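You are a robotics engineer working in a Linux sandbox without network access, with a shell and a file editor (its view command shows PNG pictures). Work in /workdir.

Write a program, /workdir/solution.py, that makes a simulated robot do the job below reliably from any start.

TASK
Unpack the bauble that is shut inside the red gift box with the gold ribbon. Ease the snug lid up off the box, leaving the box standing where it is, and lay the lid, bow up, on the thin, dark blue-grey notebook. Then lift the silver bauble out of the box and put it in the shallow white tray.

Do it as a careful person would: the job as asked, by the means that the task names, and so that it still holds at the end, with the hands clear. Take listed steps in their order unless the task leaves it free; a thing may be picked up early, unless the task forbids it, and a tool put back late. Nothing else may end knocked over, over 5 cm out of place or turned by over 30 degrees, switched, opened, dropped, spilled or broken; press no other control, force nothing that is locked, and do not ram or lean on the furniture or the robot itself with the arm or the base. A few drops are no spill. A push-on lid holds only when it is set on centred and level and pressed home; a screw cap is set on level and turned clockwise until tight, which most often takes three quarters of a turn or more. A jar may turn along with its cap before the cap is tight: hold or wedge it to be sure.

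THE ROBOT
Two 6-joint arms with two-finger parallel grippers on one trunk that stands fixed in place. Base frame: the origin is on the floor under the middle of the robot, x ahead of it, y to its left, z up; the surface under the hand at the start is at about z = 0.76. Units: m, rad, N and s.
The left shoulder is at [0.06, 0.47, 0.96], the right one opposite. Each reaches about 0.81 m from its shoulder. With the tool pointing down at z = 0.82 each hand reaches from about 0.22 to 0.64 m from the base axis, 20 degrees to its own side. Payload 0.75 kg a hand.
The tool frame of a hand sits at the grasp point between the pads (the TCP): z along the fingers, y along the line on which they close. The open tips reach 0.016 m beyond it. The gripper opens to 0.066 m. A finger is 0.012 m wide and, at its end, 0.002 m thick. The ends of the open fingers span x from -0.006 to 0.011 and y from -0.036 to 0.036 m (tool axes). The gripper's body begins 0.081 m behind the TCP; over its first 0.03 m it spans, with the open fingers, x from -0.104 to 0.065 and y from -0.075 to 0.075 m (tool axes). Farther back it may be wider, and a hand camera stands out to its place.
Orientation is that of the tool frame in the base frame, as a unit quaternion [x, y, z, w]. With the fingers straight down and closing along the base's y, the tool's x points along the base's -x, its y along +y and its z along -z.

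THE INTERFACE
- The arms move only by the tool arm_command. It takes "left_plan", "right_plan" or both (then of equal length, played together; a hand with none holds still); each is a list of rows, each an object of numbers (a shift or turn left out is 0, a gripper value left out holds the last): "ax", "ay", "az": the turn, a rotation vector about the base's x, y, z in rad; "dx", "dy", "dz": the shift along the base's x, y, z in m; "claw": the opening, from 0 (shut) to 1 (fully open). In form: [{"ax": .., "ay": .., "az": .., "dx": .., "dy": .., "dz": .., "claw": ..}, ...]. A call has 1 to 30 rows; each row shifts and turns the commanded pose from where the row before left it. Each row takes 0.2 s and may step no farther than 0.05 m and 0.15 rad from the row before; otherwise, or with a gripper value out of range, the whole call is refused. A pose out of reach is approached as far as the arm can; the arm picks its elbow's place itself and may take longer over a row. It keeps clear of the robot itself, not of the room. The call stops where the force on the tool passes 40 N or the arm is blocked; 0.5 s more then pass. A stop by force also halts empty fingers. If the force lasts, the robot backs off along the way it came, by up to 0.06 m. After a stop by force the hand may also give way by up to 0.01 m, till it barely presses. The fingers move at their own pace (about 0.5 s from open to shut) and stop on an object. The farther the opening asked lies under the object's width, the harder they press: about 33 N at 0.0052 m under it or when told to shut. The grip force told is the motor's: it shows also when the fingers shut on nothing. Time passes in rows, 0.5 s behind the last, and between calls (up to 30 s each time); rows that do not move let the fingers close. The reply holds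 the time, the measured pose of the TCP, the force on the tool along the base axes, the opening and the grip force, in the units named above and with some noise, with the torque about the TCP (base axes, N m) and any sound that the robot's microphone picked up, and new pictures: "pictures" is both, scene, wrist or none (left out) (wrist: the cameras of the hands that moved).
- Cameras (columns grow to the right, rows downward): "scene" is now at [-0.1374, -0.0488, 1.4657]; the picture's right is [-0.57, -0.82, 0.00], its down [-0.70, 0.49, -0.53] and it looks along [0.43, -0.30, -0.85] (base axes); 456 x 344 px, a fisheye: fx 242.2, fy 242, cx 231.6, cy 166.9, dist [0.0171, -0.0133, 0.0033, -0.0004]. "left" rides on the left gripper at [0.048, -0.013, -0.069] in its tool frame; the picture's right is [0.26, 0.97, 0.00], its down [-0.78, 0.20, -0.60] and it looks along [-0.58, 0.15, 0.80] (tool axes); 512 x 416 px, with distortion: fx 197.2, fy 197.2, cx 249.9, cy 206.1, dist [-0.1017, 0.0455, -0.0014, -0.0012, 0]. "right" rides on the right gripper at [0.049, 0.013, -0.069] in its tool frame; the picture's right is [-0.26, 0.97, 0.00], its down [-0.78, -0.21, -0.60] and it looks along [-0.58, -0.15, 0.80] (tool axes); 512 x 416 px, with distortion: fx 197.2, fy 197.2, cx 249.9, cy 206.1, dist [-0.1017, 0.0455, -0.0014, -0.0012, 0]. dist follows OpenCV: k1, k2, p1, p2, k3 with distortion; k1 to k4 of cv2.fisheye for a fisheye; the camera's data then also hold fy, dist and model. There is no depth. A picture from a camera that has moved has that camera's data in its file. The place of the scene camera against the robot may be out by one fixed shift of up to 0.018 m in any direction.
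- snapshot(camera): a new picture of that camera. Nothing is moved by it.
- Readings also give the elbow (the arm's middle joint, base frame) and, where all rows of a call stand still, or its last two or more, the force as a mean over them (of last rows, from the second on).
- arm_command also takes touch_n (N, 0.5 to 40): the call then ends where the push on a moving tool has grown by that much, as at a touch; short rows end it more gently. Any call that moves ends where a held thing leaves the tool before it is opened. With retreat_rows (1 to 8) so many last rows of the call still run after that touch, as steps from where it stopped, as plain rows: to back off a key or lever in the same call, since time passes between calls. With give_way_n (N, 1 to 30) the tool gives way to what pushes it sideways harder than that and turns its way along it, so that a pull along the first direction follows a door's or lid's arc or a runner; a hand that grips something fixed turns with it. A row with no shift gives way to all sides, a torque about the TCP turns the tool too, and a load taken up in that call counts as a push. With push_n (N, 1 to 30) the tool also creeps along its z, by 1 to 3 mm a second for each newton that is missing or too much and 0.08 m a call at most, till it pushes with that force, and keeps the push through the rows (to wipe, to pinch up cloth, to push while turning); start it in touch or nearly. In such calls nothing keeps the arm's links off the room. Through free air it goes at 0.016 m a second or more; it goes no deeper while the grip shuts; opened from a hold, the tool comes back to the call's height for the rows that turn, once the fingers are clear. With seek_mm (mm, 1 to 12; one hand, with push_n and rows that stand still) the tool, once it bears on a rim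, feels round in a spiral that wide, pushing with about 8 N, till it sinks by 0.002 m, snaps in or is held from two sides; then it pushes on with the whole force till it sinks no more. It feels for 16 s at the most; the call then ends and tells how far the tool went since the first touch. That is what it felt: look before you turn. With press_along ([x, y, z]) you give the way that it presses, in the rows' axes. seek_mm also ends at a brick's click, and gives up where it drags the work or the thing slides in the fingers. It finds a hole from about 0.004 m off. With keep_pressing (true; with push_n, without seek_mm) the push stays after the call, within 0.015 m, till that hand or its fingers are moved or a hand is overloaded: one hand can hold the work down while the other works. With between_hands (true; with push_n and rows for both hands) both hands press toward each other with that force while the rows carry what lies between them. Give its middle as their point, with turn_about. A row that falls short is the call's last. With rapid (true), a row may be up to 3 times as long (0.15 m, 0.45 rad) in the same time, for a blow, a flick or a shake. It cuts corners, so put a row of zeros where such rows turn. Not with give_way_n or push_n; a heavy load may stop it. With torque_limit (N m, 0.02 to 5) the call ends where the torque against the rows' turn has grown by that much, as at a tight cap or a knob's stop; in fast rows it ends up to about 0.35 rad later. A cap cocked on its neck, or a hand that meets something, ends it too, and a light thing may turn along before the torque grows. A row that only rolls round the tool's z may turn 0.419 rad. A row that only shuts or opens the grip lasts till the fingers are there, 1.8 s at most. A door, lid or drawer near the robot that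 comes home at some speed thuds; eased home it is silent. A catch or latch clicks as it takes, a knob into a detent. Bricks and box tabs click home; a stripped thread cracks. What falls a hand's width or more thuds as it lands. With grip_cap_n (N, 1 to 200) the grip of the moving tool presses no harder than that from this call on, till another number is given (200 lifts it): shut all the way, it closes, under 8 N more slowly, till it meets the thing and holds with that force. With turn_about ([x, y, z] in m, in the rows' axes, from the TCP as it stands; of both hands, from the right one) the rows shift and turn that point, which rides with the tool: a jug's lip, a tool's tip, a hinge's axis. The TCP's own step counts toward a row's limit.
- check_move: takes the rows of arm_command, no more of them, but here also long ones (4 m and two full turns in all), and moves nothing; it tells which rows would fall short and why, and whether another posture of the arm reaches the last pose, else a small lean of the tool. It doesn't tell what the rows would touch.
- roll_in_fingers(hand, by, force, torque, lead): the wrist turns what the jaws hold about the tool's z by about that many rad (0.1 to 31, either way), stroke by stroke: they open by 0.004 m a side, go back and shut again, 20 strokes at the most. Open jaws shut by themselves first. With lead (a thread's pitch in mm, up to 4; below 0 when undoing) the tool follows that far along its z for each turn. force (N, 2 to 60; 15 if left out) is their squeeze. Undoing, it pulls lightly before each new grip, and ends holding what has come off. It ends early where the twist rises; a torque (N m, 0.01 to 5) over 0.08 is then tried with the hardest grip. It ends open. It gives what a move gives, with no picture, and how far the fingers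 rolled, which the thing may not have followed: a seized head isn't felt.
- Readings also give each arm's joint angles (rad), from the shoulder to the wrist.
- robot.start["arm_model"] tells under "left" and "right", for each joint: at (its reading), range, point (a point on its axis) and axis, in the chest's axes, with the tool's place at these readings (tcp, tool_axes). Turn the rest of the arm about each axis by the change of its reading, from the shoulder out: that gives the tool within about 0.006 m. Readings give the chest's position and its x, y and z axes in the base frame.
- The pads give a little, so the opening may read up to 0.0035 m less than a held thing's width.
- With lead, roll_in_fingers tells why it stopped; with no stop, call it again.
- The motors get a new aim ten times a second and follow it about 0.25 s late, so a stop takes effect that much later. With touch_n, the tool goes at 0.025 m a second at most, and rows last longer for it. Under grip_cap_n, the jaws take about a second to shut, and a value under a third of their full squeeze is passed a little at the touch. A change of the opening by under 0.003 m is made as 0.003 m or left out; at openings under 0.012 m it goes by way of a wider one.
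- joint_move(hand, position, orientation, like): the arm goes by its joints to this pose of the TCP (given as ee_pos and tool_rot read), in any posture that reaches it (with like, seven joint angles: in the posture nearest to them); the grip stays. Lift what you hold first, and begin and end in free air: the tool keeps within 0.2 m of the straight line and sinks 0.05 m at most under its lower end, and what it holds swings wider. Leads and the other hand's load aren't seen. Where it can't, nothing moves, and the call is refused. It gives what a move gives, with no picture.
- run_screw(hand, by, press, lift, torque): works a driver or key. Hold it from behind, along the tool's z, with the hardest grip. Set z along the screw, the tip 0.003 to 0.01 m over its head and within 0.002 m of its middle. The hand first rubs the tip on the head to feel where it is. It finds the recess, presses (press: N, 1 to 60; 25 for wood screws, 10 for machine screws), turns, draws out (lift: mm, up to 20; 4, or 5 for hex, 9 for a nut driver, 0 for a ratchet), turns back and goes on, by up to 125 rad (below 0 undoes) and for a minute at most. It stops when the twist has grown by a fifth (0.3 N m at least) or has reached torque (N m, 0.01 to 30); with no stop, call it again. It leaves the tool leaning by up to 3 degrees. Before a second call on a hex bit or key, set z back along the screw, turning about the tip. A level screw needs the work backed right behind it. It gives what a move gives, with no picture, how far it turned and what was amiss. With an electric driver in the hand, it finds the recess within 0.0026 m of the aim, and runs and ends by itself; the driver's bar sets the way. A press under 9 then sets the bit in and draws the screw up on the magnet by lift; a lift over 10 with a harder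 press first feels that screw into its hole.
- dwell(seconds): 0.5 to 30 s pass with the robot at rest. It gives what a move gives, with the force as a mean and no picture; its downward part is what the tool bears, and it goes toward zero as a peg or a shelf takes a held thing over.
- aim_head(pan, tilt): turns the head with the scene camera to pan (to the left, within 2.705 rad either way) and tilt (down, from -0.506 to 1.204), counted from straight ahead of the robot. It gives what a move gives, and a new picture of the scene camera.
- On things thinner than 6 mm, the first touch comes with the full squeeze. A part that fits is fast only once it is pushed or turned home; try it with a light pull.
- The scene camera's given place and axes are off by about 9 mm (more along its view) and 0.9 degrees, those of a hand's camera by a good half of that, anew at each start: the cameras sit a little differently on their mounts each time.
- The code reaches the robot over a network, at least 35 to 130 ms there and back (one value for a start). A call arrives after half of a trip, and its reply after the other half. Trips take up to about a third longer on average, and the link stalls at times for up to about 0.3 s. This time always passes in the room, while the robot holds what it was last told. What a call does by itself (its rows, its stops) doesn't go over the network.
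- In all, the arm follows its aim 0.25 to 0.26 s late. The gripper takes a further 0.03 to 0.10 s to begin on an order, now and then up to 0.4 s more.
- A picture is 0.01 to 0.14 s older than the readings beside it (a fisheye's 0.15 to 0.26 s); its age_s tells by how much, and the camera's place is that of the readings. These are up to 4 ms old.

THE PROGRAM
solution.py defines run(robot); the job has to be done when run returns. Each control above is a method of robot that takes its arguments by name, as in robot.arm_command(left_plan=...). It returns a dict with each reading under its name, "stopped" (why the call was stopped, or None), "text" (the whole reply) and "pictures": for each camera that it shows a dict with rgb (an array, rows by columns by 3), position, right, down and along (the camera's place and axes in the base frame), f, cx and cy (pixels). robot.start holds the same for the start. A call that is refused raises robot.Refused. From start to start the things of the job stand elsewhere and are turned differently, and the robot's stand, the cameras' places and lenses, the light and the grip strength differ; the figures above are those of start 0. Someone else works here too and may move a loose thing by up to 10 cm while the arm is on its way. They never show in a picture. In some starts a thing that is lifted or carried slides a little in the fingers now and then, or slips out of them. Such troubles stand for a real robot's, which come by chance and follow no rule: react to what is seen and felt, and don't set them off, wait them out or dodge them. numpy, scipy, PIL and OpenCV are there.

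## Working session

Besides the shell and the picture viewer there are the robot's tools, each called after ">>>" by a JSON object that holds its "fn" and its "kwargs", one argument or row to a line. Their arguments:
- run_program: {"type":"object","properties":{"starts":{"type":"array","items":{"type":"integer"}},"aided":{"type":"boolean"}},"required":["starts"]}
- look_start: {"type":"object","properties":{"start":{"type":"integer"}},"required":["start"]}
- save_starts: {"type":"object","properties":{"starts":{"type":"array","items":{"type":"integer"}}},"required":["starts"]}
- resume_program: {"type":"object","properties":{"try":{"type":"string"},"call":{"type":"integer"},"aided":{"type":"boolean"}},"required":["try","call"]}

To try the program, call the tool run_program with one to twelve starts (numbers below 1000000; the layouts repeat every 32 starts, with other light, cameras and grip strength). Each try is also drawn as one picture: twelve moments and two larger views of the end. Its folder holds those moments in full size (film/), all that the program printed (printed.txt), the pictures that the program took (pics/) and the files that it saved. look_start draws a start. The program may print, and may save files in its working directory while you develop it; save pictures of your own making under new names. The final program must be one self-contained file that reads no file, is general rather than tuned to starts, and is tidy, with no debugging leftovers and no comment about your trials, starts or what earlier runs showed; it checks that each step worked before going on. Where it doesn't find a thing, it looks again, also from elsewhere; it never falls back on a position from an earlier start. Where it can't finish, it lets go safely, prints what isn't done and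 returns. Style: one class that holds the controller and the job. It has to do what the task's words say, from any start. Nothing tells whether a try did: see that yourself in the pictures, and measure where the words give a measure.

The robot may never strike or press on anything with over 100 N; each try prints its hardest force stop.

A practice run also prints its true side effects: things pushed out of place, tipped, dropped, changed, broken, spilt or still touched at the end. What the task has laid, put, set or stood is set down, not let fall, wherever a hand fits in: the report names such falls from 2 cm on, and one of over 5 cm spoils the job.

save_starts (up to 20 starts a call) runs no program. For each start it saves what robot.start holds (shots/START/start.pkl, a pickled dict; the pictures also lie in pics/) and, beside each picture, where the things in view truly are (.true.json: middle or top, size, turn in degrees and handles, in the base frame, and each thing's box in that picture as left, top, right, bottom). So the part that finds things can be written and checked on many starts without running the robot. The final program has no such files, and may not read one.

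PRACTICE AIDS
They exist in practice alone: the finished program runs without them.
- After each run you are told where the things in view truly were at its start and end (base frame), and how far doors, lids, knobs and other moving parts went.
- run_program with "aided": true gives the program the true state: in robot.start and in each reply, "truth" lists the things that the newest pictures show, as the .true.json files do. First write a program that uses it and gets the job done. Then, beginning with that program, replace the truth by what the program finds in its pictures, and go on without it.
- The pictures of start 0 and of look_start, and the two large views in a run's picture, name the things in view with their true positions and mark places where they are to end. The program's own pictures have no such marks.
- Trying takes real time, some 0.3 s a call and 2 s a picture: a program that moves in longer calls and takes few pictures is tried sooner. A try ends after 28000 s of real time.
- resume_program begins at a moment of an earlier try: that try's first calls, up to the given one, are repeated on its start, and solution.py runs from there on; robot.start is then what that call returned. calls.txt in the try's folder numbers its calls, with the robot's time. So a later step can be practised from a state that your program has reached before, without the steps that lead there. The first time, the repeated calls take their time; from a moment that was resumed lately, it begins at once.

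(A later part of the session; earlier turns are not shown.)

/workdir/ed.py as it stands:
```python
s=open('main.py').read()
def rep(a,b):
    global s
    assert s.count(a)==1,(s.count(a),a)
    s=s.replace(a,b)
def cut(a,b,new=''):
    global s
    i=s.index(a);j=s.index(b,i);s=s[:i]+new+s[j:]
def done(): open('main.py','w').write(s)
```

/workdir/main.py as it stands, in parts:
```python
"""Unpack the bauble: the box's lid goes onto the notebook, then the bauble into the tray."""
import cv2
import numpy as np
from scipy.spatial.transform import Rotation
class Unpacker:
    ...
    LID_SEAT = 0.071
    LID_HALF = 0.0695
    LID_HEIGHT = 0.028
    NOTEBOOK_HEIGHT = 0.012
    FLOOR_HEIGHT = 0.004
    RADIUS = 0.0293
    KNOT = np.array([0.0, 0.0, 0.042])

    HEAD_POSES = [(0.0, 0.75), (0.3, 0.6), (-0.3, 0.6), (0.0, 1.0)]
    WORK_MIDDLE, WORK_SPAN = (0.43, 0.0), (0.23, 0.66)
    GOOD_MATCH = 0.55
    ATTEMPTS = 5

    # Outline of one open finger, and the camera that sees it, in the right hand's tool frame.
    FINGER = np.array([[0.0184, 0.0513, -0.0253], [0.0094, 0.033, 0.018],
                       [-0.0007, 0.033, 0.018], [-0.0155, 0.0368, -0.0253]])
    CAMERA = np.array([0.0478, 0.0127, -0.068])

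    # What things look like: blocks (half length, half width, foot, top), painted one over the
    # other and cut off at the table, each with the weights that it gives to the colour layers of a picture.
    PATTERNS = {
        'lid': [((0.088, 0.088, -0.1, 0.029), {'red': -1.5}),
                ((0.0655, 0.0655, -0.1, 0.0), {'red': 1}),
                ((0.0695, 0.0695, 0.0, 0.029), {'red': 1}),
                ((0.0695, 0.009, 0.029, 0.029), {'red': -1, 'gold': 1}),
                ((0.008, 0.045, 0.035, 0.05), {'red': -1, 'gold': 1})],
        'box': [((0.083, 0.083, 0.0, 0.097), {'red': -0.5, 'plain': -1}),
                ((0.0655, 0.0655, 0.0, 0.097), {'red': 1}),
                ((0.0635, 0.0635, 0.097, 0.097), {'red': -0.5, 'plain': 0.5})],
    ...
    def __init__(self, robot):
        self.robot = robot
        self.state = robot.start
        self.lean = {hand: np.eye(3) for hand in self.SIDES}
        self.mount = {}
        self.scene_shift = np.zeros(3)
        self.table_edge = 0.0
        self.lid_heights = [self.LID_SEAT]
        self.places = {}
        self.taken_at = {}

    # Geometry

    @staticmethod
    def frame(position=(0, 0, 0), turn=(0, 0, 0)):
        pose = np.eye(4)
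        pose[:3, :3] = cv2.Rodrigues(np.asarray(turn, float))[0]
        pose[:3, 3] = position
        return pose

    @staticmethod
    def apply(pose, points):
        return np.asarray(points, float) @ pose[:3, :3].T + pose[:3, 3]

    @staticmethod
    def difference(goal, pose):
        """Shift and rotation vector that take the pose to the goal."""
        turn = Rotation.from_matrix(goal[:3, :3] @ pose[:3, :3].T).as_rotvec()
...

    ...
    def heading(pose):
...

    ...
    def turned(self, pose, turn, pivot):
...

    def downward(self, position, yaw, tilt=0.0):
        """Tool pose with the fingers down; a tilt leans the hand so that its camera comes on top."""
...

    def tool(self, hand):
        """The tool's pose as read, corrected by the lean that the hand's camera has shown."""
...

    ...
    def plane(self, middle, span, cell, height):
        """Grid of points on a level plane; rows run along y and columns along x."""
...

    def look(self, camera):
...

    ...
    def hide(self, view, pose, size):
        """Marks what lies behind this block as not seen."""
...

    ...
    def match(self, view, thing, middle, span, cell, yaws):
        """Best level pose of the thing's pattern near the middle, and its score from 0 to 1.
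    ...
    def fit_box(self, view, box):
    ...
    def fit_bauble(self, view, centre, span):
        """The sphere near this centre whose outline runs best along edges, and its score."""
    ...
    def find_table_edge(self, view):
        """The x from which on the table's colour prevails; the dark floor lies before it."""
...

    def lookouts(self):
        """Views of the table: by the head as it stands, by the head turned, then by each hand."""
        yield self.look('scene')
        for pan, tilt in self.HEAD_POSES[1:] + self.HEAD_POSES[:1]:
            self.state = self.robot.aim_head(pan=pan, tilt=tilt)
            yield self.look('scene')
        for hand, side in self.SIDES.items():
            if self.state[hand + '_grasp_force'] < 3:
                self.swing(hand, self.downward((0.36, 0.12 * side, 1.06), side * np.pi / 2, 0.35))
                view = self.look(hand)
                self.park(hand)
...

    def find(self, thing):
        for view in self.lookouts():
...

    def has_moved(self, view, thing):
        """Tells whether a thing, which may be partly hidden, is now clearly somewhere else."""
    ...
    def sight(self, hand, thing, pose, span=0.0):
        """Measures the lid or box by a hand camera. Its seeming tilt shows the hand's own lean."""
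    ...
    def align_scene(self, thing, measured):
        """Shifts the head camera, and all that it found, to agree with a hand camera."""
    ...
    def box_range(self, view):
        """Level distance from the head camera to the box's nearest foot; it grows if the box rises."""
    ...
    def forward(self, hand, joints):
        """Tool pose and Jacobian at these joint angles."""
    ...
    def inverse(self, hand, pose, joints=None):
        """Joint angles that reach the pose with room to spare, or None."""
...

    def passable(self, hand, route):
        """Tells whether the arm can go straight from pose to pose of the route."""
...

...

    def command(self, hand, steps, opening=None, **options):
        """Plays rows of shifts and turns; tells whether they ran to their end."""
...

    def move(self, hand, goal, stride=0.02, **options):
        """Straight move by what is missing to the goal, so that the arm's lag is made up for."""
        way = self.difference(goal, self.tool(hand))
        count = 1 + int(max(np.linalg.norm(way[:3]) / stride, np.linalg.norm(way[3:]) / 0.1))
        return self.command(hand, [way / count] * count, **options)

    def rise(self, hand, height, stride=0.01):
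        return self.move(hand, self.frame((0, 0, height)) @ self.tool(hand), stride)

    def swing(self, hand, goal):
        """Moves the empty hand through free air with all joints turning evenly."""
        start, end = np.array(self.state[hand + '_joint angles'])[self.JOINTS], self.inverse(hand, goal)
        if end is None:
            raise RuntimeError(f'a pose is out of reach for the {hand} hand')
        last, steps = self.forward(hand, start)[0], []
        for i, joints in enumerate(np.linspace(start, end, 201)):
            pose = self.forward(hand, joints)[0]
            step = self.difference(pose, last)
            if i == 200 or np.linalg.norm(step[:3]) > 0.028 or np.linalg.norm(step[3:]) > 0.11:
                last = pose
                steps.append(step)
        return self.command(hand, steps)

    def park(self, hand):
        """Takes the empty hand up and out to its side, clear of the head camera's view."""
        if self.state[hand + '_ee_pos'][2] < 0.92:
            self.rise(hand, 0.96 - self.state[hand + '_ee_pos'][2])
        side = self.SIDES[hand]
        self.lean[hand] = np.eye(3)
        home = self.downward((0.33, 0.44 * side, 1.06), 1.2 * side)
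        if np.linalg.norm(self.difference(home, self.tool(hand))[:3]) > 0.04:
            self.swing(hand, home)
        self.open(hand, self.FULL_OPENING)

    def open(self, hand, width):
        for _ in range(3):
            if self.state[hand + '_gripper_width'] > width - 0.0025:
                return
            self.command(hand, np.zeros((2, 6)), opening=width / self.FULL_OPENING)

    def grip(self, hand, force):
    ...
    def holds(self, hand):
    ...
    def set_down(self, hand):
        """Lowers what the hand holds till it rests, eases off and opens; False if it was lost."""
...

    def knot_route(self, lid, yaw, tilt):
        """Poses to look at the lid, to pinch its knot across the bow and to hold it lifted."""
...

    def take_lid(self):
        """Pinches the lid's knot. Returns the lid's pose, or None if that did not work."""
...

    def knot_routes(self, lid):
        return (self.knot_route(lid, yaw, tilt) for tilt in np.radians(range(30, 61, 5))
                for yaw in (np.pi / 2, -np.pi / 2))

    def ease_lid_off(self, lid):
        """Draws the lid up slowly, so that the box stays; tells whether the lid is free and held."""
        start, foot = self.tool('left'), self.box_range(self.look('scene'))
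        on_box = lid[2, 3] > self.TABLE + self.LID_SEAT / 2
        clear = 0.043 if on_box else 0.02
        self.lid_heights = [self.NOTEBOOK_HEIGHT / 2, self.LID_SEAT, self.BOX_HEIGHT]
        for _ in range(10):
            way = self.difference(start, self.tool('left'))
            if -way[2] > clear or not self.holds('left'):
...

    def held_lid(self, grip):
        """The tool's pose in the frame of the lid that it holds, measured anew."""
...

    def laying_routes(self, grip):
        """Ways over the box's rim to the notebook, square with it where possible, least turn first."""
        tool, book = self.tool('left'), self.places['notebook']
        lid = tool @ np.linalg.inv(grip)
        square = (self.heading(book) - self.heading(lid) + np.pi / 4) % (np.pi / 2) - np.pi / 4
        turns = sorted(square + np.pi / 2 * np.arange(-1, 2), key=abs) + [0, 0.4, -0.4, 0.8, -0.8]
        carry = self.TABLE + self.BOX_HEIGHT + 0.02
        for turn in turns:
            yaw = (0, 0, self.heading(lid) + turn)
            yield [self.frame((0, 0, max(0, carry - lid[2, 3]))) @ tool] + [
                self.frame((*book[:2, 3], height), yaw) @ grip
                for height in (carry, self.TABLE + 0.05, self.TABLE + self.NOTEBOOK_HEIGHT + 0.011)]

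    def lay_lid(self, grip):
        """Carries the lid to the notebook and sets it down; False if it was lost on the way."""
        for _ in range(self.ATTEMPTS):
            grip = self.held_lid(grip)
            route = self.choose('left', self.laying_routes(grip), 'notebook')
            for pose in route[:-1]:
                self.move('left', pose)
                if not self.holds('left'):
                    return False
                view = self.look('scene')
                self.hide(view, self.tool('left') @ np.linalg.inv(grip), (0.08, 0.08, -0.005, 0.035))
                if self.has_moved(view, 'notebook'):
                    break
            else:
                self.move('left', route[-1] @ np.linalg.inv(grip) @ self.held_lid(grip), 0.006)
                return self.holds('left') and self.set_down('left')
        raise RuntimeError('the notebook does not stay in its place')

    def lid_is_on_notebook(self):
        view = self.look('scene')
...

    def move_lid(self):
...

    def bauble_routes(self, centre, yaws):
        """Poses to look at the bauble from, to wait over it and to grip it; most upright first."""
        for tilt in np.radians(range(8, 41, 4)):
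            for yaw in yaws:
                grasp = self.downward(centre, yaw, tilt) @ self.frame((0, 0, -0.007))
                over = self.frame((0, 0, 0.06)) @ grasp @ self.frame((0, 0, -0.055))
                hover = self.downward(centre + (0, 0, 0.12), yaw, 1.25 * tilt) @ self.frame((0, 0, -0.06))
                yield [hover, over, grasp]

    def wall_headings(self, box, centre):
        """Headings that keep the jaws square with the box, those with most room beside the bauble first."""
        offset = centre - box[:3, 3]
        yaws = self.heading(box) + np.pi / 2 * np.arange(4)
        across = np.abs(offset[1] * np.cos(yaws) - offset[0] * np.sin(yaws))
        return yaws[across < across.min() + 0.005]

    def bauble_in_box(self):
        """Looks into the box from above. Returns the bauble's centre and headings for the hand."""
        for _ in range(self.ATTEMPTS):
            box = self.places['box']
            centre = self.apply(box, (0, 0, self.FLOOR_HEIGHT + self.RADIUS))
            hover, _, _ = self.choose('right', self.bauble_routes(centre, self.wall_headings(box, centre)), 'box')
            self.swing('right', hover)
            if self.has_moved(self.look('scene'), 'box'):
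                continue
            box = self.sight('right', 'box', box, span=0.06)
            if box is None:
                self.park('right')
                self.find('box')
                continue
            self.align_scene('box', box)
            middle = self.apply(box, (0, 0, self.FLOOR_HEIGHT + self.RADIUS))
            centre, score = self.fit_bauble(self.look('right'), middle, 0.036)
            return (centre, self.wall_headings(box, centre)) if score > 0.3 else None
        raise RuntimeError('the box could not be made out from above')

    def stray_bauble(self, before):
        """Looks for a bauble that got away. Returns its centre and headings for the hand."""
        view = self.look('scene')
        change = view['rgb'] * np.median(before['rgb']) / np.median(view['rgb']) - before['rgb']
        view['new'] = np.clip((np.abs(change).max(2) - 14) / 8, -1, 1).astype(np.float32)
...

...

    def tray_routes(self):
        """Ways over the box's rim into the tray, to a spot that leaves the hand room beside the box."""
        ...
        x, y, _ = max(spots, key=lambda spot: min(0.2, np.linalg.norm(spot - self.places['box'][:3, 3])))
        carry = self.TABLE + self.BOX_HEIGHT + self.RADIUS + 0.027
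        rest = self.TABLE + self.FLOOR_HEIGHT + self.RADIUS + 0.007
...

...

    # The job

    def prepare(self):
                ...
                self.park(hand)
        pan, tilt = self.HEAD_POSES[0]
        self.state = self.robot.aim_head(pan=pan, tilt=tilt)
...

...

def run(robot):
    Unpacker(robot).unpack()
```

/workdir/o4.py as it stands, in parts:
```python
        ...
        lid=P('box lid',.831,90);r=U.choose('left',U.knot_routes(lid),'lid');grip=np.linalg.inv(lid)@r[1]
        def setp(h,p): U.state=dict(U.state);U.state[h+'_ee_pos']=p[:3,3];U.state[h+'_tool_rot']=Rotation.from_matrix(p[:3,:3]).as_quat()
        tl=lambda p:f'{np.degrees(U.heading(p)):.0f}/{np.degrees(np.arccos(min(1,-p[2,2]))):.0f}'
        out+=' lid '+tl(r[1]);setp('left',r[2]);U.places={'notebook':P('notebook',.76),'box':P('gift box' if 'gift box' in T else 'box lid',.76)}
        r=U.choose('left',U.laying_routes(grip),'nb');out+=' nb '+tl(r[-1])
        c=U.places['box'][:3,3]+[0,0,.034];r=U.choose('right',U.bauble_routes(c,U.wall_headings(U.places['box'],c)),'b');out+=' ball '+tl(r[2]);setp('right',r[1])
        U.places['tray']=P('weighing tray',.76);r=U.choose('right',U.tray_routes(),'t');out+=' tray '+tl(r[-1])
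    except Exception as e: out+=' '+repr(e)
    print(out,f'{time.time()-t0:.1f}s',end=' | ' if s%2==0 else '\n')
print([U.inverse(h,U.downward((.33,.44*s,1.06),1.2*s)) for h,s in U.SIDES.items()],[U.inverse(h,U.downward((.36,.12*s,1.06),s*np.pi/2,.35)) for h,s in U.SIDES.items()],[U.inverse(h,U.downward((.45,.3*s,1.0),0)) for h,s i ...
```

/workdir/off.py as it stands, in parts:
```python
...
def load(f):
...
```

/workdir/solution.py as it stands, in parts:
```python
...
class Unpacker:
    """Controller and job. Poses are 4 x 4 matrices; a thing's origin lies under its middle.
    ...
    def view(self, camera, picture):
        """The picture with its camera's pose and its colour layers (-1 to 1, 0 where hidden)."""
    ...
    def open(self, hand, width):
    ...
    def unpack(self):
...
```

View /workdir/v/m.png

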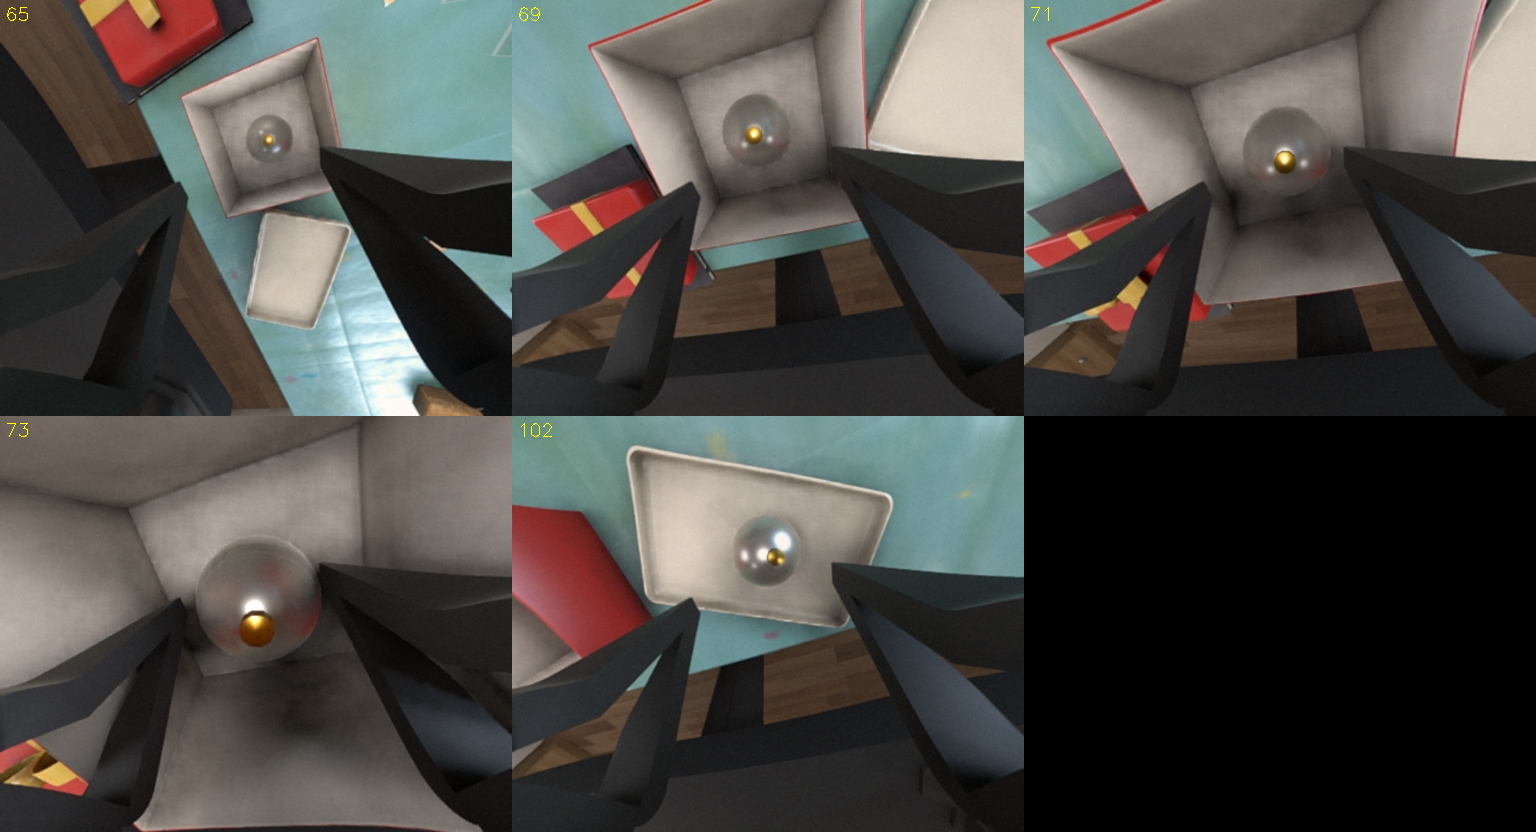

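```bash
cd /workdir && cat > replay.py <<'EOF'
import sys,glob,pickle,os,importlib.util,numpy as np
class Fake:
    class Refused(Exception): pass
    def __init__(s,L): s.L=L;s.i=0;s.start=L[0][2]
    def __getattr__(s,n):
        def f(**k):
            s.i+=1;assert s.L[s.i][0]==n,(s.i,n,s.L[s.i][0]);return s.L[s.i][2]
        return f
def capture(d):
    sp=importlib.util.spec_from_file_location('sol',d+'/solution.py');m=importlib.util.module_from_spec(sp);sp.loader.exec_module(m)
    L=pickle.load(open(d+'/log.pkl','rb'));R=Fake(L);U=m.Unpacker(R);C=[]
    for n in ('fit_bauble','fit_lid','fit_box'):
        def w(g,n):
            def f(view,*a):
                r=g(view,*a);C.append(dict(n=n,i=R.i,pose=view['pose'],a=a,r=r,state={k:v for k,v in U.state.items() if k not in('pictures','text')},mount=dict(U.mount),lean=dict(U.lean),places=dict(U.places)));return r
            return f
        setattr(U,n,w(getattr(U,n),n))
    U.unpack();pickle.dump(C,open(d+'/cap.pkl','wb'))
def views(d,U0):
    L=pickle.load(open(d+'/log.pkl','rb'));U=U0(Fake(L))
    for c in pickle.load(open(d+'/cap.pkl','rb')):
        U.state,U.mount,U.lean,U.places=c['state'],c['mount'],c['lean'],c['places']
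        (cam,p),=L[c['i']][2]['pictures'].items()
        yield U,c,(lambda:U.view(cam,p)),L
if __name__=='__main__':
    for d in sorted(sum([glob.glob(f'runs/{a}*') for a in sys.argv[1:]],[])):
        if not os.path.exists(d+'/cap.pkl'): capture(d)
EOF
(time python replay.py 013 014 >/dev/null) 2>&1 | grep -v '^$' & python replay.py 015 > /dev/null; wait; ls runs/01[345]*/cap.pkl | wc -l
```

```text
real	1m8.069s
user	1m6.281s
sys	0m1.377s
27
```

```bash
cd /workdir && cat > o7.py <<'EOF'
from off import *
from replay import views
rng=np.random.default_rng(0);T=[[],[],[]];F=[[],[],[]];BT=[];BF=[];conv=[]
for d in sorted(glob.glob('runs/01[345]*')):
    k=0
    for U,c,v,L in views(d,Unpacker):
        if c['n']=='fit_box': box=c['r'][0];box=U.places['box'] ; boxi=c['i']
        if c['n']=='fit_bauble' and c['a'][1]==0.014:
            view=v();cen=c['r'][0];T[k].append(c['r'][1])
            again=U.fit_bauble(view,cen,0.004)
            conv.append((k,(again[0]-cen)[2]*1000,(cen-c['a'][0])[2]*1000))
            b=U.frame(cen-(0,0,.0333),(0,0,U.heading(U.tool('right'))))
            if k==0: BT.append(U.fit_box(view,b)[1])
            for j in range(4):
                a=rng.uniform(0,6.28);r=rng.uniform(.025,.1);sh=np.array([r*np.cos(a),r*np.sin(a),0])
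                F[k].append(U.fit_bauble(view,cen+sh,.014)[1])
                if k==0: BF.append(U.fit_box(view,U.frame(sh)@b)[1])
            k+=1
np.set_printoptions(precision=2)
for k in range(3): print(k,'true',np.percentile(T[k],[0,10,50]),'false',np.percentile(F[k],[50,90,97,100]))
print('box true',np.percentile(BT,[0,10,50]),'false',np.percentile(BF,[50,90,97,100]))
c=np.array(conv)
for k in range(3): print(k,'refit dz',np.percentile(c[c[:,0]==k,1],[0,10,50,90,100]),'first dz',np.percentile(c[c[:,0]==k,2],[0,10,50,90,100]))
EOF
time python o7.py
```

```text
0 true [0.32 0.41 0.51] false [0.15 0.21 0.24 0.25]
1 true [0.39 0.42 0.56] false [0.14 0.21 0.23 0.25]
2 true [0.38 0.52 0.62] false [0.13 0.19 0.22 0.25]
box true [0.34 0.5  0.7 ] false [0.17 0.33 0.46 0.51]
0 refit dz [-0.99  0.    0.    2.95  5.94] first dz [-7.95  0.    3.94  7.87  7.93]
1 refit dz [-1.93  0.    0.    0.    2.96] first dz [-2.91 -0.98  3.88  6.31  7.92]
2 refit dz [0. 0. 0. 0. 0.] first dz [-2.88 -0.96  0.    2.86  4.81]
real	0m17.606s
user	0m17.099s
sys	0m0.660s
```

```bash
cd /workdir && cp main.py main_v1.py && cat > e1.py <<'EOF'
from ed import *
import ed
rep('''    # What things look like: blocks (half length, half width, foot, top), painted one over the
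    # other and cut off at the table, each with the weights that it gives to the colour layers of a picture.
''','''    # What things look like: blocks (half length, half width, foot, top), painted one over the other
    # and cut off at the table, each with the weights that it gives to a picture's colour layers.
''')
rep('''    HEAD_POSES = [(0.0, 0.75), (0.3, 0.6), (-0.3, 0.6), (0.0, 1.0)]
''','''    HEAD_POSE = (0.0, 0.75)
    OTHER_HEAD_POSES = [(0.3, 0.6), (-0.3, 0.6), (0.0, 1.0)]
''')
rep('''    GOOD_MATCH = 0.55
''','''    GOOD_MATCH = 0.55
    GOOD_OUTLINE = 0.28
''')
rep('''        self.lid_heights = [self.LID_SEAT]
''','''        self.lid_heights = [self.LID_SEAT]
        self.lid_stride = 0.0014
''')
cut('    def lookouts(self):','    def find(self, thing):','''    def aim_head(self, pan, tilt):
        self.state = self.robot.aim_head(pan=pan, tilt=tilt)

    def lookouts(self):
        """Views of the table: by the head as it stands, by the head turned, then by each free hand."""
        yield self.look('scene')
        for pose in self.OTHER_HEAD_POSES:
            self.aim_head(*pose)
            view = self.look('scene')
            self.aim_head(*self.HEAD_POSE)
            yield view
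        for hand, side in self.SIDES.items():
            if not self.holds(hand):
                self.swing(hand, self.downward((0.36, 0.12 * side, 1.06), side * np.pi / 2, 0.35))
                view = self.look(hand)
                self.park(hand)
                yield view

''')
cut('    def passable(self','    def command(self','''    def strain(self, hand, route):
        """Cost of going straight from pose to pose: for a stretched elbow and for the wrist's roll."""
        joints = self.inverse(hand, route[0])
        if joints is None:
            return np.inf
        elbow, roll = joints[2], joints[5] - self.state[hand + '_joint angles'][6]
        for a, b in zip(route, route[1:]):
            for step in np.outer((0.25, 0.5, 0.75, 1), self.difference(b, a)):
                joints = self.inverse(hand, self.frame(step[:3]) @ self.turned(a, step[3:], a[:3, 3]), joints)
                if joints is None:
                    return np.inf
                elbow = min(elbow, joints[2])
        return (max(0, 1 - elbow) / 0.5)**2 + (roll / 4)**2

    def choose(self, hand, routes, aim):
        """Of (cost, route) pairs, the route whose cost and strain add up to the least."""
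        best, least = None, np.inf
        for cost, route in routes:
            if cost < least:
                cost += self.strain(hand, route)
            if cost < least:
                best, least = route, cost
        if best is None:
            raise RuntimeError(f'the {hand} hand cannot reach the {aim}')
        return best

''')
cut('    def rise(self','    def park(self','''    def rise(self, hand, height, stride=0.01):
        goal = self.frame((0, 0, height)) @ self.tool(hand)
        return any(self.move(hand, goal, stride) for _ in range(3))

    def carry(self, hand, goal, stride=0.02):
        """Moves what the hand holds, more slowly after a stop; tells whether it is still held."""
        for share in (1, 0.5, 0.25):
            if self.move(hand, goal, stride * share):
                return self.holds(hand)
            self.command(hand, np.zeros((3, 6)))
            if not self.holds(hand):
                return False
        raise RuntimeError(f'the {hand} arm is blocked')

    def swing(self, hand, goal):
        """Moves the empty hand through free air with all joints turning evenly."""
        end = self.inverse(hand, goal)
        if end is None:
            raise RuntimeError(f'a pose is out of reach for the {hand} hand')
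        for pace in (1, 0.6, 0.4):
            start = np.array(self.state[hand + '_joint angles'])[self.JOINTS]
            last, steps = self.forward(hand, start)[0], []
            for i, joints in enumerate(np.linspace(start, end, 201)):
                pose = self.forward(hand, joints)[0]
                step = self.difference(pose, last)
                if i == 200 or self.extent(step, 0.028, 0.11) > pace:
                    last = pose
                    steps.append(step)
            self.command(hand, steps)
            if self.extent(self.difference(goal, self.tool(hand)), 0.045, 0.3) < 1:
                return
        raise RuntimeError(f'the {hand} arm is blocked')

''')
rep('''        count = 1 + int(max(np.linalg.norm(way[:3]) / stride, np.linalg.norm(way[3:]) / 0.1))
        return self.command(hand, [way / count] * count, **options)
''','''        count = 1 + int(self.extent(way, stride, 0.1))
        return self.command(hand, [way / count] * count)
''')
rep("def move(self, hand, goal, stride=0.02, **options):","def move(self, hand, goal, stride):")
rep('''    @staticmethod
    def heading(pose):''','''    @staticmethod
    def extent(way, shift, turn):
        """Size of a difference, counted in such shifts or such turns, whichever gives more."""
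        return max(np.linalg.norm(way[:3]) / shift, np.linalg.norm(way[3:]) / turn)

    @staticmethod
    def heading(pose):''')
rep('''        if np.linalg.norm(self.difference(home, self.tool(hand))[:3]) > 0.04:
''','''        if self.extent(self.difference(home, self.tool(hand)), 0.045, 0.3) > 1:
''')
cut('    def knot_route(self','    def take_lid(self','''    def knot_routes(self, lid):
        """Poses to look at the lid, to pinch its knot across the bow and to hold it lifted."""
        for tilt in range(30, 56, 5):
            for yaw in (np.pi / 2, -np.pi / 2):
                grasp = lid @ self.downward(self.KNOT, yaw, np.radians(tilt)) @ self.frame((0, 0, -0.009))
                hover = self.frame((0, 0, 0.07)) @ grasp @ self.frame((0, 0, -0.03))
                hover[2, 3] = max(hover[2, 3], 0.95)
                yield ((tilt - 30) / 20)**2, [hover, grasp, self.frame((0, 0, 0.05)) @ grasp]

''')
cut('    def knot_routes(self, lid):\n        return','    def ease_lid_off')
cut('        for _ in range(10):\n            way = self.difference(start','    def held_lid','''        for _ in range(round(0.014 / self.lid_stride)):
            way = self.difference(start, self.tool('left'))
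            if -way[2] > clear or not self.holds('left'):
                break
            self.command('left', [np.r_[way[:2] / 20, self.lid_stride, 0, 0, 0]] * 10)
        if on_box and self.holds('left') and self.box_range(self.look('scene')) > foot + 0.015:
            self.lid_stride /= 2
            if self.carry('left', self.frame((0, 0, 0.008)) @ start, 0.004):
                self.set_down('left')
        return self.holds('left')

''')
cut('    def laying_routes','    def lid_is_on_notebook','''    def laying_routes(self, grip):
        """Ways over the box's rim to the notebook, square with it where possible."""
        tool, book = self.tool('left'), self.places['notebook']
        lid = tool @ np.linalg.inv(grip)
        square = (self.heading(book) - self.heading(lid) + np.pi / 4) % (np.pi / 2) - np.pi / 4
        turns = [(0, square + i * np.pi / 2) for i in (0, -1, 1)] + [(1.5, i * 0.4) for i in range(-2, 3)]
        high = self.TABLE + self.BOX_HEIGHT + 0.02
        for cost, turn in turns:
            yaw = (0, 0, self.heading(lid) + turn)
            yield cost + (turn / 2)**2, [self.frame((0, 0, max(0, high - lid[2, 3]))) @ tool] + [
                self.frame((*book[:2, 3], height), yaw) @ grip
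                for height in (high, self.TABLE + 0.05, self.TABLE + self.NOTEBOOK_HEIGHT + 0.011)]

    def lay_lid(self, grip):
        """Carries the lid to the notebook and sets it down; False if it was lost on the way."""
        for _ in range(self.ATTEMPTS):
            grip = self.held_lid(grip)
            route = self.choose('left', self.laying_routes(grip), 'notebook')
            for pose in route[:-1]:
                if not self.carry('left', pose):
                    return False
                view = self.look('scene')
                self.hide(view, self.tool('left') @ np.linalg.inv(grip), (0.08, 0.08, -0.005, 0.035))
                if self.has_moved(view, 'notebook'):
                    break
            else:
                last = route[-1] @ np.linalg.inv(grip) @ self.held_lid(grip)
                return self.carry('left', last, 0.006) and self.set_down('left')
        raise RuntimeError('the notebook does not stay in its place')

''')
cut('    def bauble_routes','    def tray_routes','''    def bauble_routes(self, centre, yaws):
        """Poses to look at the bauble from, to wait over it and to grip it."""
        for tilt in range(12, 33, 4):
            for yaw in yaws:
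                grasp = self.downward(centre, yaw, np.radians(tilt)) @ self.frame((0, 0, -0.007))
                over = self.frame((0, 0, 0.06)) @ grasp @ self.frame((0, 0, -0.055))
                hover = self.downward(centre + (0, 0, 0.12), yaw, np.radians(tilt + 8))
                yield ((tilt - 10) / 16)**2, [hover @ self.frame((0, 0, -0.06)), over, grasp]

    def hover_over(self, centre, yaws):
        """Swings the hand over the centre; tells whether it had to turn much for that."""
        hover, _, _ = self.choose('right', self.bauble_routes(centre, yaws), 'bauble')
        turn = np.linalg.norm(self.difference(hover, self.tool('right'))[3:])
        self.swing('right', hover)
        return turn

    def wall_headings(self, box, centre):
        """Headings that keep the jaws square with the box and leave them room beside the bauble."""
        offset = centre - box[:3, 3]
        yaws = self.heading(box) + np.pi / 2 * np.arange(4)
        across = np.abs(offset[1] * np.cos(yaws) - offset[0] * np.sin(yaws))
        return yaws[across < across.min() + 0.012]

    def bauble_in_box(self):
        """Looks into the box from above. Returns the route to the bauble and its centre, or None."""
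        offset = np.array([0, 0, self.FLOOR_HEIGHT + self.RADIUS])
        for _ in range(self.ATTEMPTS):
            box = self.places['box']
            centre = box[:3, 3] + offset
            self.swing('right', self.bauble_route(centre, self.wall_headings(box, centre))[0])
            if self.has_moved(self.look('scene'), 'box'):
                continue
            box = self.sight('right', 'box', box, span=0.06)
            if box is None:
                self.park('right')
                self.find('box')
                continue
            self.align_scene('box', box)
            middle = self.apply(box, (0, 0, self.FLOOR_HEIGHT + self.RADIUS))
            centre, score = self.fit_bauble(self.look('right'), middle, 0.036)
            if score < self.GOOD_OUTLINE:
                return None
            route = self.bauble_route(centre, self.wall_headings(box, centre))
            if np.linalg.norm(self.difference(route[0], self.tool('right'))[3:]) < 0.5:
                return route, centre
            offset[:2] = (centre - middle)[:2]
        raise RuntimeError('the box could not be made out from above')

    def changed_spot(self, before):
        """Where the table shows something of the bauble's size that it did not show before."""
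        view = self.look('scene')
        change = view['rgb'] * np.median(before['rgb']) / np.median(view['rgb']) - before['rgb']
        view['new'] = np.clip((np.abs(change).max(2) - 14) / 8, -1, 1).astype(np.float32)
        self.hide(view, self.places['box'], (0.07, 0.07, 0, self.BOX_HEIGHT))
        middle = np.r_[self.WORK_MIDDLE, self.TABLE]
        spot, score = self.match(view, 'bauble', middle, self.WORK_SPAN, 0.004, [0])
        return spot if score > 0.3 else None

    def bauble_near(self, spot):
        """Looks for a bauble that got away. Returns the route to it and its centre, or None."""
        if spot is None:
            return None
        centre = spot[:3, 3] + (0, 0, self.RADIUS)
        x, y, _ = self.places['box'][:3, 3] - centre
        turns = np.arange(-30, 31, 30) if np.hypot(x, y) < 0.17 else np.arange(-180, 180, 30)
        yaws = np.arctan2(y, x) + np.radians(turns)
        hover, _, _ = self.bauble_route(centre, yaws)
        self.swing('right', hover)
        centre, score = self.spot_bauble(self.look('right'), centre)
        return (self.bauble_route(centre, [self.heading(hover)]), centre) if score > 0.35 else None

    def spot_bauble(self, view, middle):
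        """The best sphere within about 0.1 m of the middle, and its score."""
        starts = self.plane(middle, (0.06, 0.06), 0.06, middle[2]).reshape(-1, 3)
        return max((self.fit_bauble(view, start, 0.033) for start in starts), key=lambda result: result[1])

    def take_bauble(self, route, centre):
        """Grips the bauble around its middle and lifts it clear of the box's rim."""
        _, over, grasp = route
        up = (over - grasp)[:3, 3]
        for share in (1, 0.55, 0.25, 0.1):
            if not self.move('right', self.frame(share * up) @ grasp, 0.008):
                return False
            seen, score = self.fit_bauble(self.look('right'), centre, 0.014)
            if score < self.GOOD_OUTLINE:
                return False
            grasp, centre = self.frame(seen - centre) @ grasp, seen
        return (self.move('right', grasp, 0.004) and self.grip('right', 14)
                and self.carry('right', self.frame(1.15 * up) @ grasp, 0.008))

''')
cut('    def hover_over','    def wall_headings','''    def bauble_route(self, centre, yaws):
        return self.choose('right', self.bauble_routes(centre, yaws), 'bauble')

''')
cut('        carry = self.TABLE + self.BOX_HEIGHT + self.RADIUS','    # The job','''        high = self.TABLE + self.BOX_HEIGHT + self.RADIUS + 0.027
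        rest = self.TABLE + self.FLOOR_HEIGHT + self.RADIUS + 0.007
        for turn in (0, 0.4, -0.4, 0.8, -0.8, 1.2, -1.2):
            for cost, tilt in ((0, 0.15), (0.25, 0), (0.45, 0.35)):
                yield cost + turn**2, [self.frame((0, 0, max(0, high - tool[2, 3]))) @ tool] + [
                    self.downward((x, y, height), self.heading(tool) + turn, tilt)
                    for height in (high, rest + 0.04, rest + 0.011)]

    def put_bauble(self):
        """Carries the bauble to the tray and sets it down; False if it was lost on the way."""
        for _ in range(self.ATTEMPTS):
            route = self.choose('right', self.tray_routes(), 'tray')
            for pose in route[:-1]:
                if not self.carry('right', pose):
                    return False
                if self.has_moved(self.look('scene'), 'tray'):
                    break
            else:
                return self.carry('right', route[-1], 0.006) and self.set_down('right')
        raise RuntimeError('the tray does not stay in its place')

    def bauble_is_in_tray(self):
        self.rise('right', 0.07)
        middle = self.apply(self.places['tray'], (0, 0, self.FLOOR_HEIGHT + self.RADIUS))
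        centre, score = self.spot_bauble(self.look('right'), middle)
        self.park('right')
        self.has_moved(self.look('scene'), 'tray')
        x, y, _ = self.apply(np.linalg.inv(self.places['tray']), centre)
        return score > self.GOOD_OUTLINE and abs(x) < 0.1 and abs(y) < 0.055

    def locate_bauble(self, before):
        """Looks in the box first and, once the bauble has been out of it, on the table and the tray."""
        if 'right' not in self.taken_at:
            return self.bauble_in_box()
        self.find('tray')
        return (self.bauble_near(self.changed_spot(before)) or self.bauble_in_box()
                or self.bauble_near(self.places['tray']))

    def move_bauble(self):
        self.find('tray')
        self.find('box')
        before = self.look('scene')
        for _ in range(self.ATTEMPTS):
            found = self.locate_bauble(before)
            if found and self.take_bauble(*found) and self.put_bauble() and self.bauble_is_in_tray():
                return
            self.open('right', self.FULL_OPENING)
            self.park('right')
        raise RuntimeError('the bauble could not be moved')

''')
cut('        pan, tilt = self.HEAD_POSES[0]','def run(robot)','''        self.aim_head(*self.HEAD_POSE)
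        self.table_edge = self.find_table_edge(self.look('scene'))

    def put_back(self, hand):
        """Sets what the hand holds down where it was taken."""
        place, here = self.taken_at[hand], self.tool(hand)
        high = max(0.93, here[2, 3])
        route = [self.frame((0, 0, high - pose[2, 3])) @ pose for pose in (here, place)]
        if all(self.carry(hand, pose, 0.01) for pose in route + [self.frame((0, 0, 0.03)) @ place]):
            self.set_down(hand)

    def let_go(self):
        """Ends with both hands empty and clear of the things, as far as they can still move."""
        for hand in self.SIDES:
            with suppress(RuntimeError, self.robot.Refused):
                if self.holds(hand):
                    self.put_back(hand)
            with suppress(RuntimeError, self.robot.Refused):
                self.open(hand, self.FULL_OPENING)
                self.park(hand)

    def unpack(self):
        undone = {'lid': 'the lid is not on the notebook', 'bauble': 'the bauble is not in the tray'}
        try:
            self.prepare()
            self.move_lid()
            lid = undone.pop('lid')
            self.move_bauble()
            del undone['bauble']
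            if not self.lid_is_on_notebook():
                undone['lid'] = lid
                self.move_lid()
            print('Done: the lid lies on the notebook and the bauble in the tray.')
        except (RuntimeError, self.robot.Refused) as trouble:
            print(f"Not done, as {trouble}: {' and '.join(undone.values())}.")
            self.let_go()


''')
rep('import cv2\n','from contextlib import suppress\n\nimport cv2\n')
done()
EOF
python e1.py && sed -i 's/stray_bauble/changed_spot bauble_near spot_bauble carry/' dev.py && python - <<'EOF'
s=open('/workdir/o4.py').read()
s=s.replace("tl=lambda p:f'{np.degrees(U.heading(p)):.0f}/{np.degrees(np.arccos(min(1,-p[2,2]))):.0f}'","tl=lambda p,h='left':f'{np.degrees(U.heading(p)):.0f}/{np.degrees(np.arccos(min(1,-p[2,2]))):.0f}/{min(U.inverse(h,q)[2] for q in r):.2f}'")
s=s.replace("U.state[h+'_ee_pos']=p[:3,3];","U.state[h+'_ee_pos']=p[:3,3];U.state[h+'_joint angles']=np.insert(U.inverse(h,p),2,0);")
s=s.replace("tl(r[2]);setp('right'","tl(r[2],'right');setp('right'").replace("' tray '+tl(r[-1])","' tray '+tl(r[-1],'right')")
s=s.replace("    try:\n        lid","    def setp(h,p): U.state=dict(U.state);U.state[h+'_ee_pos']=p[:3,3];U.state[h+'_joint angles']=np.insert(U.inverse(h,p),2,0);U.state[h+'_tool_rot']=Rotation.from_matrix(p[:3,:3]).as_quat()\n    for h,sd in U.SIDES.items(): setp(h,U.downward((.33,.44*sd,1.06),1.2*sd))\n    try:\n        lid")
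s=s[:s.index('print([U.inv')]
open('/workdir/o4.py','w').write(s)
EOF
python o4.py
```

```text
0 lid 90/45/0.84 nb 83/45/0.84 ball -0/12/1.33 tray -0/9/1.56 0.2s | 1 lid 90/30/1.20 nb 43/30/1.23 ball -90/12/1.25 tray -90/9/1.25 0.1s
2 lid 90/35/0.95 nb 28/35/0.95 ball -90/12/1.31 tray -90/9/1.31 0.1s | 3 lid 90/30/1.19 nb 52/30/1.22 ball -90/12/1.25 tray -90/9/1.25 0.1s
4 lid 90/30/1.23 nb 79/30/1.24 ball -0/12/0.95 tray -0/9/1.22 0.1s | 5 lid 90/35/0.89 nb 77/35/0.91 ball -90/20/0.80 tray -90/9/0.80 0.2s
6 lid 90/30/1.22 nb 45/30/1.24 ball -0/12/0.94 tray -0/9/1.22 0.1s | 7 lid 90/30/1.10 nb 84/30/1.12 ball -90/12/1.54 tray -90/9/1.54 0.1s
8 lid 90/35/0.79 nb 94/35/0.80 ball -90/16/0.79 tray -90/9/0.79 0.2s | 9 lid 90/45/0.75 nb 99/45/0.75 ball -0/12/1.25 tray -0/9/1.50 0.1s
10 lid 90/30/0.92 nb 46/30/0.94 ball -90/12/1.46 tray -90/9/1.46 0.1s | 11 lid 90/30/0.95 nb 103/30/0.97 ball -90/12/1.44 tray -90/9/1.44 0.1s
12 lid 90/30/1.30 nb 92/30/1.32 ball -90/12/1.14 tray -90/9/1.14 0.1s | 13 lid 90/40/0.89 nb 92/40/0.89 ball -90/12/1.61 tray -90/9/1.61 0.1s
14 lid 90/35/1.00 nb 48/35/1.00 ball -0/12/1.16 tray -0/9/1.41 0.1s | 15 lid 90/35/0.93 nb 106/35/0.93 ball -90/12/1.29 tray -90/9/1.29 0.1s
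16 lid 90/50/0.58 nb 75/50/0.58 ball -90/12/1.50 tray -90/9/1.50 0.2s | 17 lid 90/30/1.28 nb 92/30/1.31 ball -90/12/1.16 tray -90/9/1.16 0.1s
18 lid 90/30/1.35 nb 72/30/1.38 ball -90/12/1.07 tray -90/9/1.07 0.1s | 19 lid 90/35/0.94 nb 107/35/0.94 ball -90/12/1.30 tray -90/9/1.30 0.1s
20 lid 90/45/0.59 nb 95/45/0.59 ball -90/24/0.58 tray -90/9/0.57 0.4s | 21 lid 90/30/1.15 nb 42/30/1.18 ball -90/12/1.29 tray -90/9/1.29 0.1s
22 lid 90/35/0.86 nb 100/35/0.86 ball -90/12/1.56 tray -90/9/1.56 0.1s | 23 lid 90/30/1.33 nb 49/30/1.35 ball -90/12/1.10 tray -90/9/1.10 0.1s
24 lid 90/45/0.65 nb 82/45/0.65 ball -90/12/1.43 tray -90/9/1.43 0.2s | 25 lid 90/30/1.24 nb 91/30/1.27 ball -90/12/1.20 tray -90/9/1.20 0.1s
26 lid 90/30/1.20 nb 82/30/1.22 ball -0/12/0.90 tray -0/9/1.19 0.1s | 27 lid 90/30/1.19 nb 79/30/1.22 ball -90/12/1.25 tray -90/9/1.25 0.1s
28 lid 90/30/1.40 nb 94/30/1.43 ball -90/12/0.99 tray -90/9/0.99 0.1s | 29 lid 90/35/0.86 nb 68/35/0.86 ball -90/12/1.56 tray -90/9/1.56 0.1s
30 lid 90/30/1.16 nb 66/30/1.19 ball -90/12/1.28 tray -90/9/1.28 0.1s | 31 lid 90/40/0.76 nb 91/40/0.76 ball -0/12/1.39 tray -0/9/1.61 0.2s
```

```bash
cd /workdir && cat > hook.py <<'EOF'

def _hook(U, P):
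    rng = np.random.default_rng(int(abs(P.start['left_ee_pos'][0]) * 1e4 + np.asarray(P.start['pictures']['scene']['rgb']).sum()) % 2**31)
    todo = set(_FAULTS); mv = U.move
    def move(hand, goal, stride):
        way = U.difference(goal, U.tool(hand))
        if hand in todo and U.holds(hand) and np.linalg.norm(way[:2]) > 0.08:
            todo.discard(hand); f = rng.uniform(*_RANGE)
            n = 1 + int(U.extent(way * f, stride, 0.1)); U.command(hand, [way * f / n] * n)
            U.command(hand, np.zeros((3, 6)), opening=1.0 if hand == 'right' else 0.45); U.command(hand, np.zeros((2, 6)), opening=0.0)
            print(f'slip {hand} f={f:.2f} call {len(P.log)}'); return False
        return mv(hand, goal, stride)
    U.move = move
    def shove(thing):
        a, r = rng.uniform(0, 6.28), rng.uniform(0.03, 0.1)
        U.places[thing] = U.frame((r * np.cos(a), r * np.sin(a), 0)) @ U.places[thing] @ U.frame(turn=(0, 0, rng.uniform(-.3, .3)))
        todo.discard(thing); print(f'shove {thing} {r*np.cos(a):.3f} {r*np.sin(a):.3f} call {len(P.log)}')
    fd = U.find
    def find(thing):
        r = fd(thing)
        if thing in todo and thing in ('lid', 'box'): shove(thing)
        return r
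    U.find = find
    cr = U.carry; cnt = {'left': 0, 'right': 0}; when = {'left': rng.integers(1, 4), 'right': rng.integers(2, 5)}
    def carry(hand, goal, stride=0.02):
        cnt[hand] += 1; thing = 'notebook' if hand == 'left' else 'tray'
        if thing in todo and cnt[hand] == when[hand]:
            old = U.places[thing]; shove(thing)
            if cnt[hand] > (1 if hand == 'left' else 2): goal = U.frame((U.places[thing] - old)[:3, 3]) @ goal
        return cr(hand, goal, stride)
    U.carry = carry
EOF
(cat main.py dev.py hook.py; echo "_FAULTS=['left','right'];_RANGE=(0.05,1)") > solution.py && python -c "import solution"
```

```text
(no output)
```

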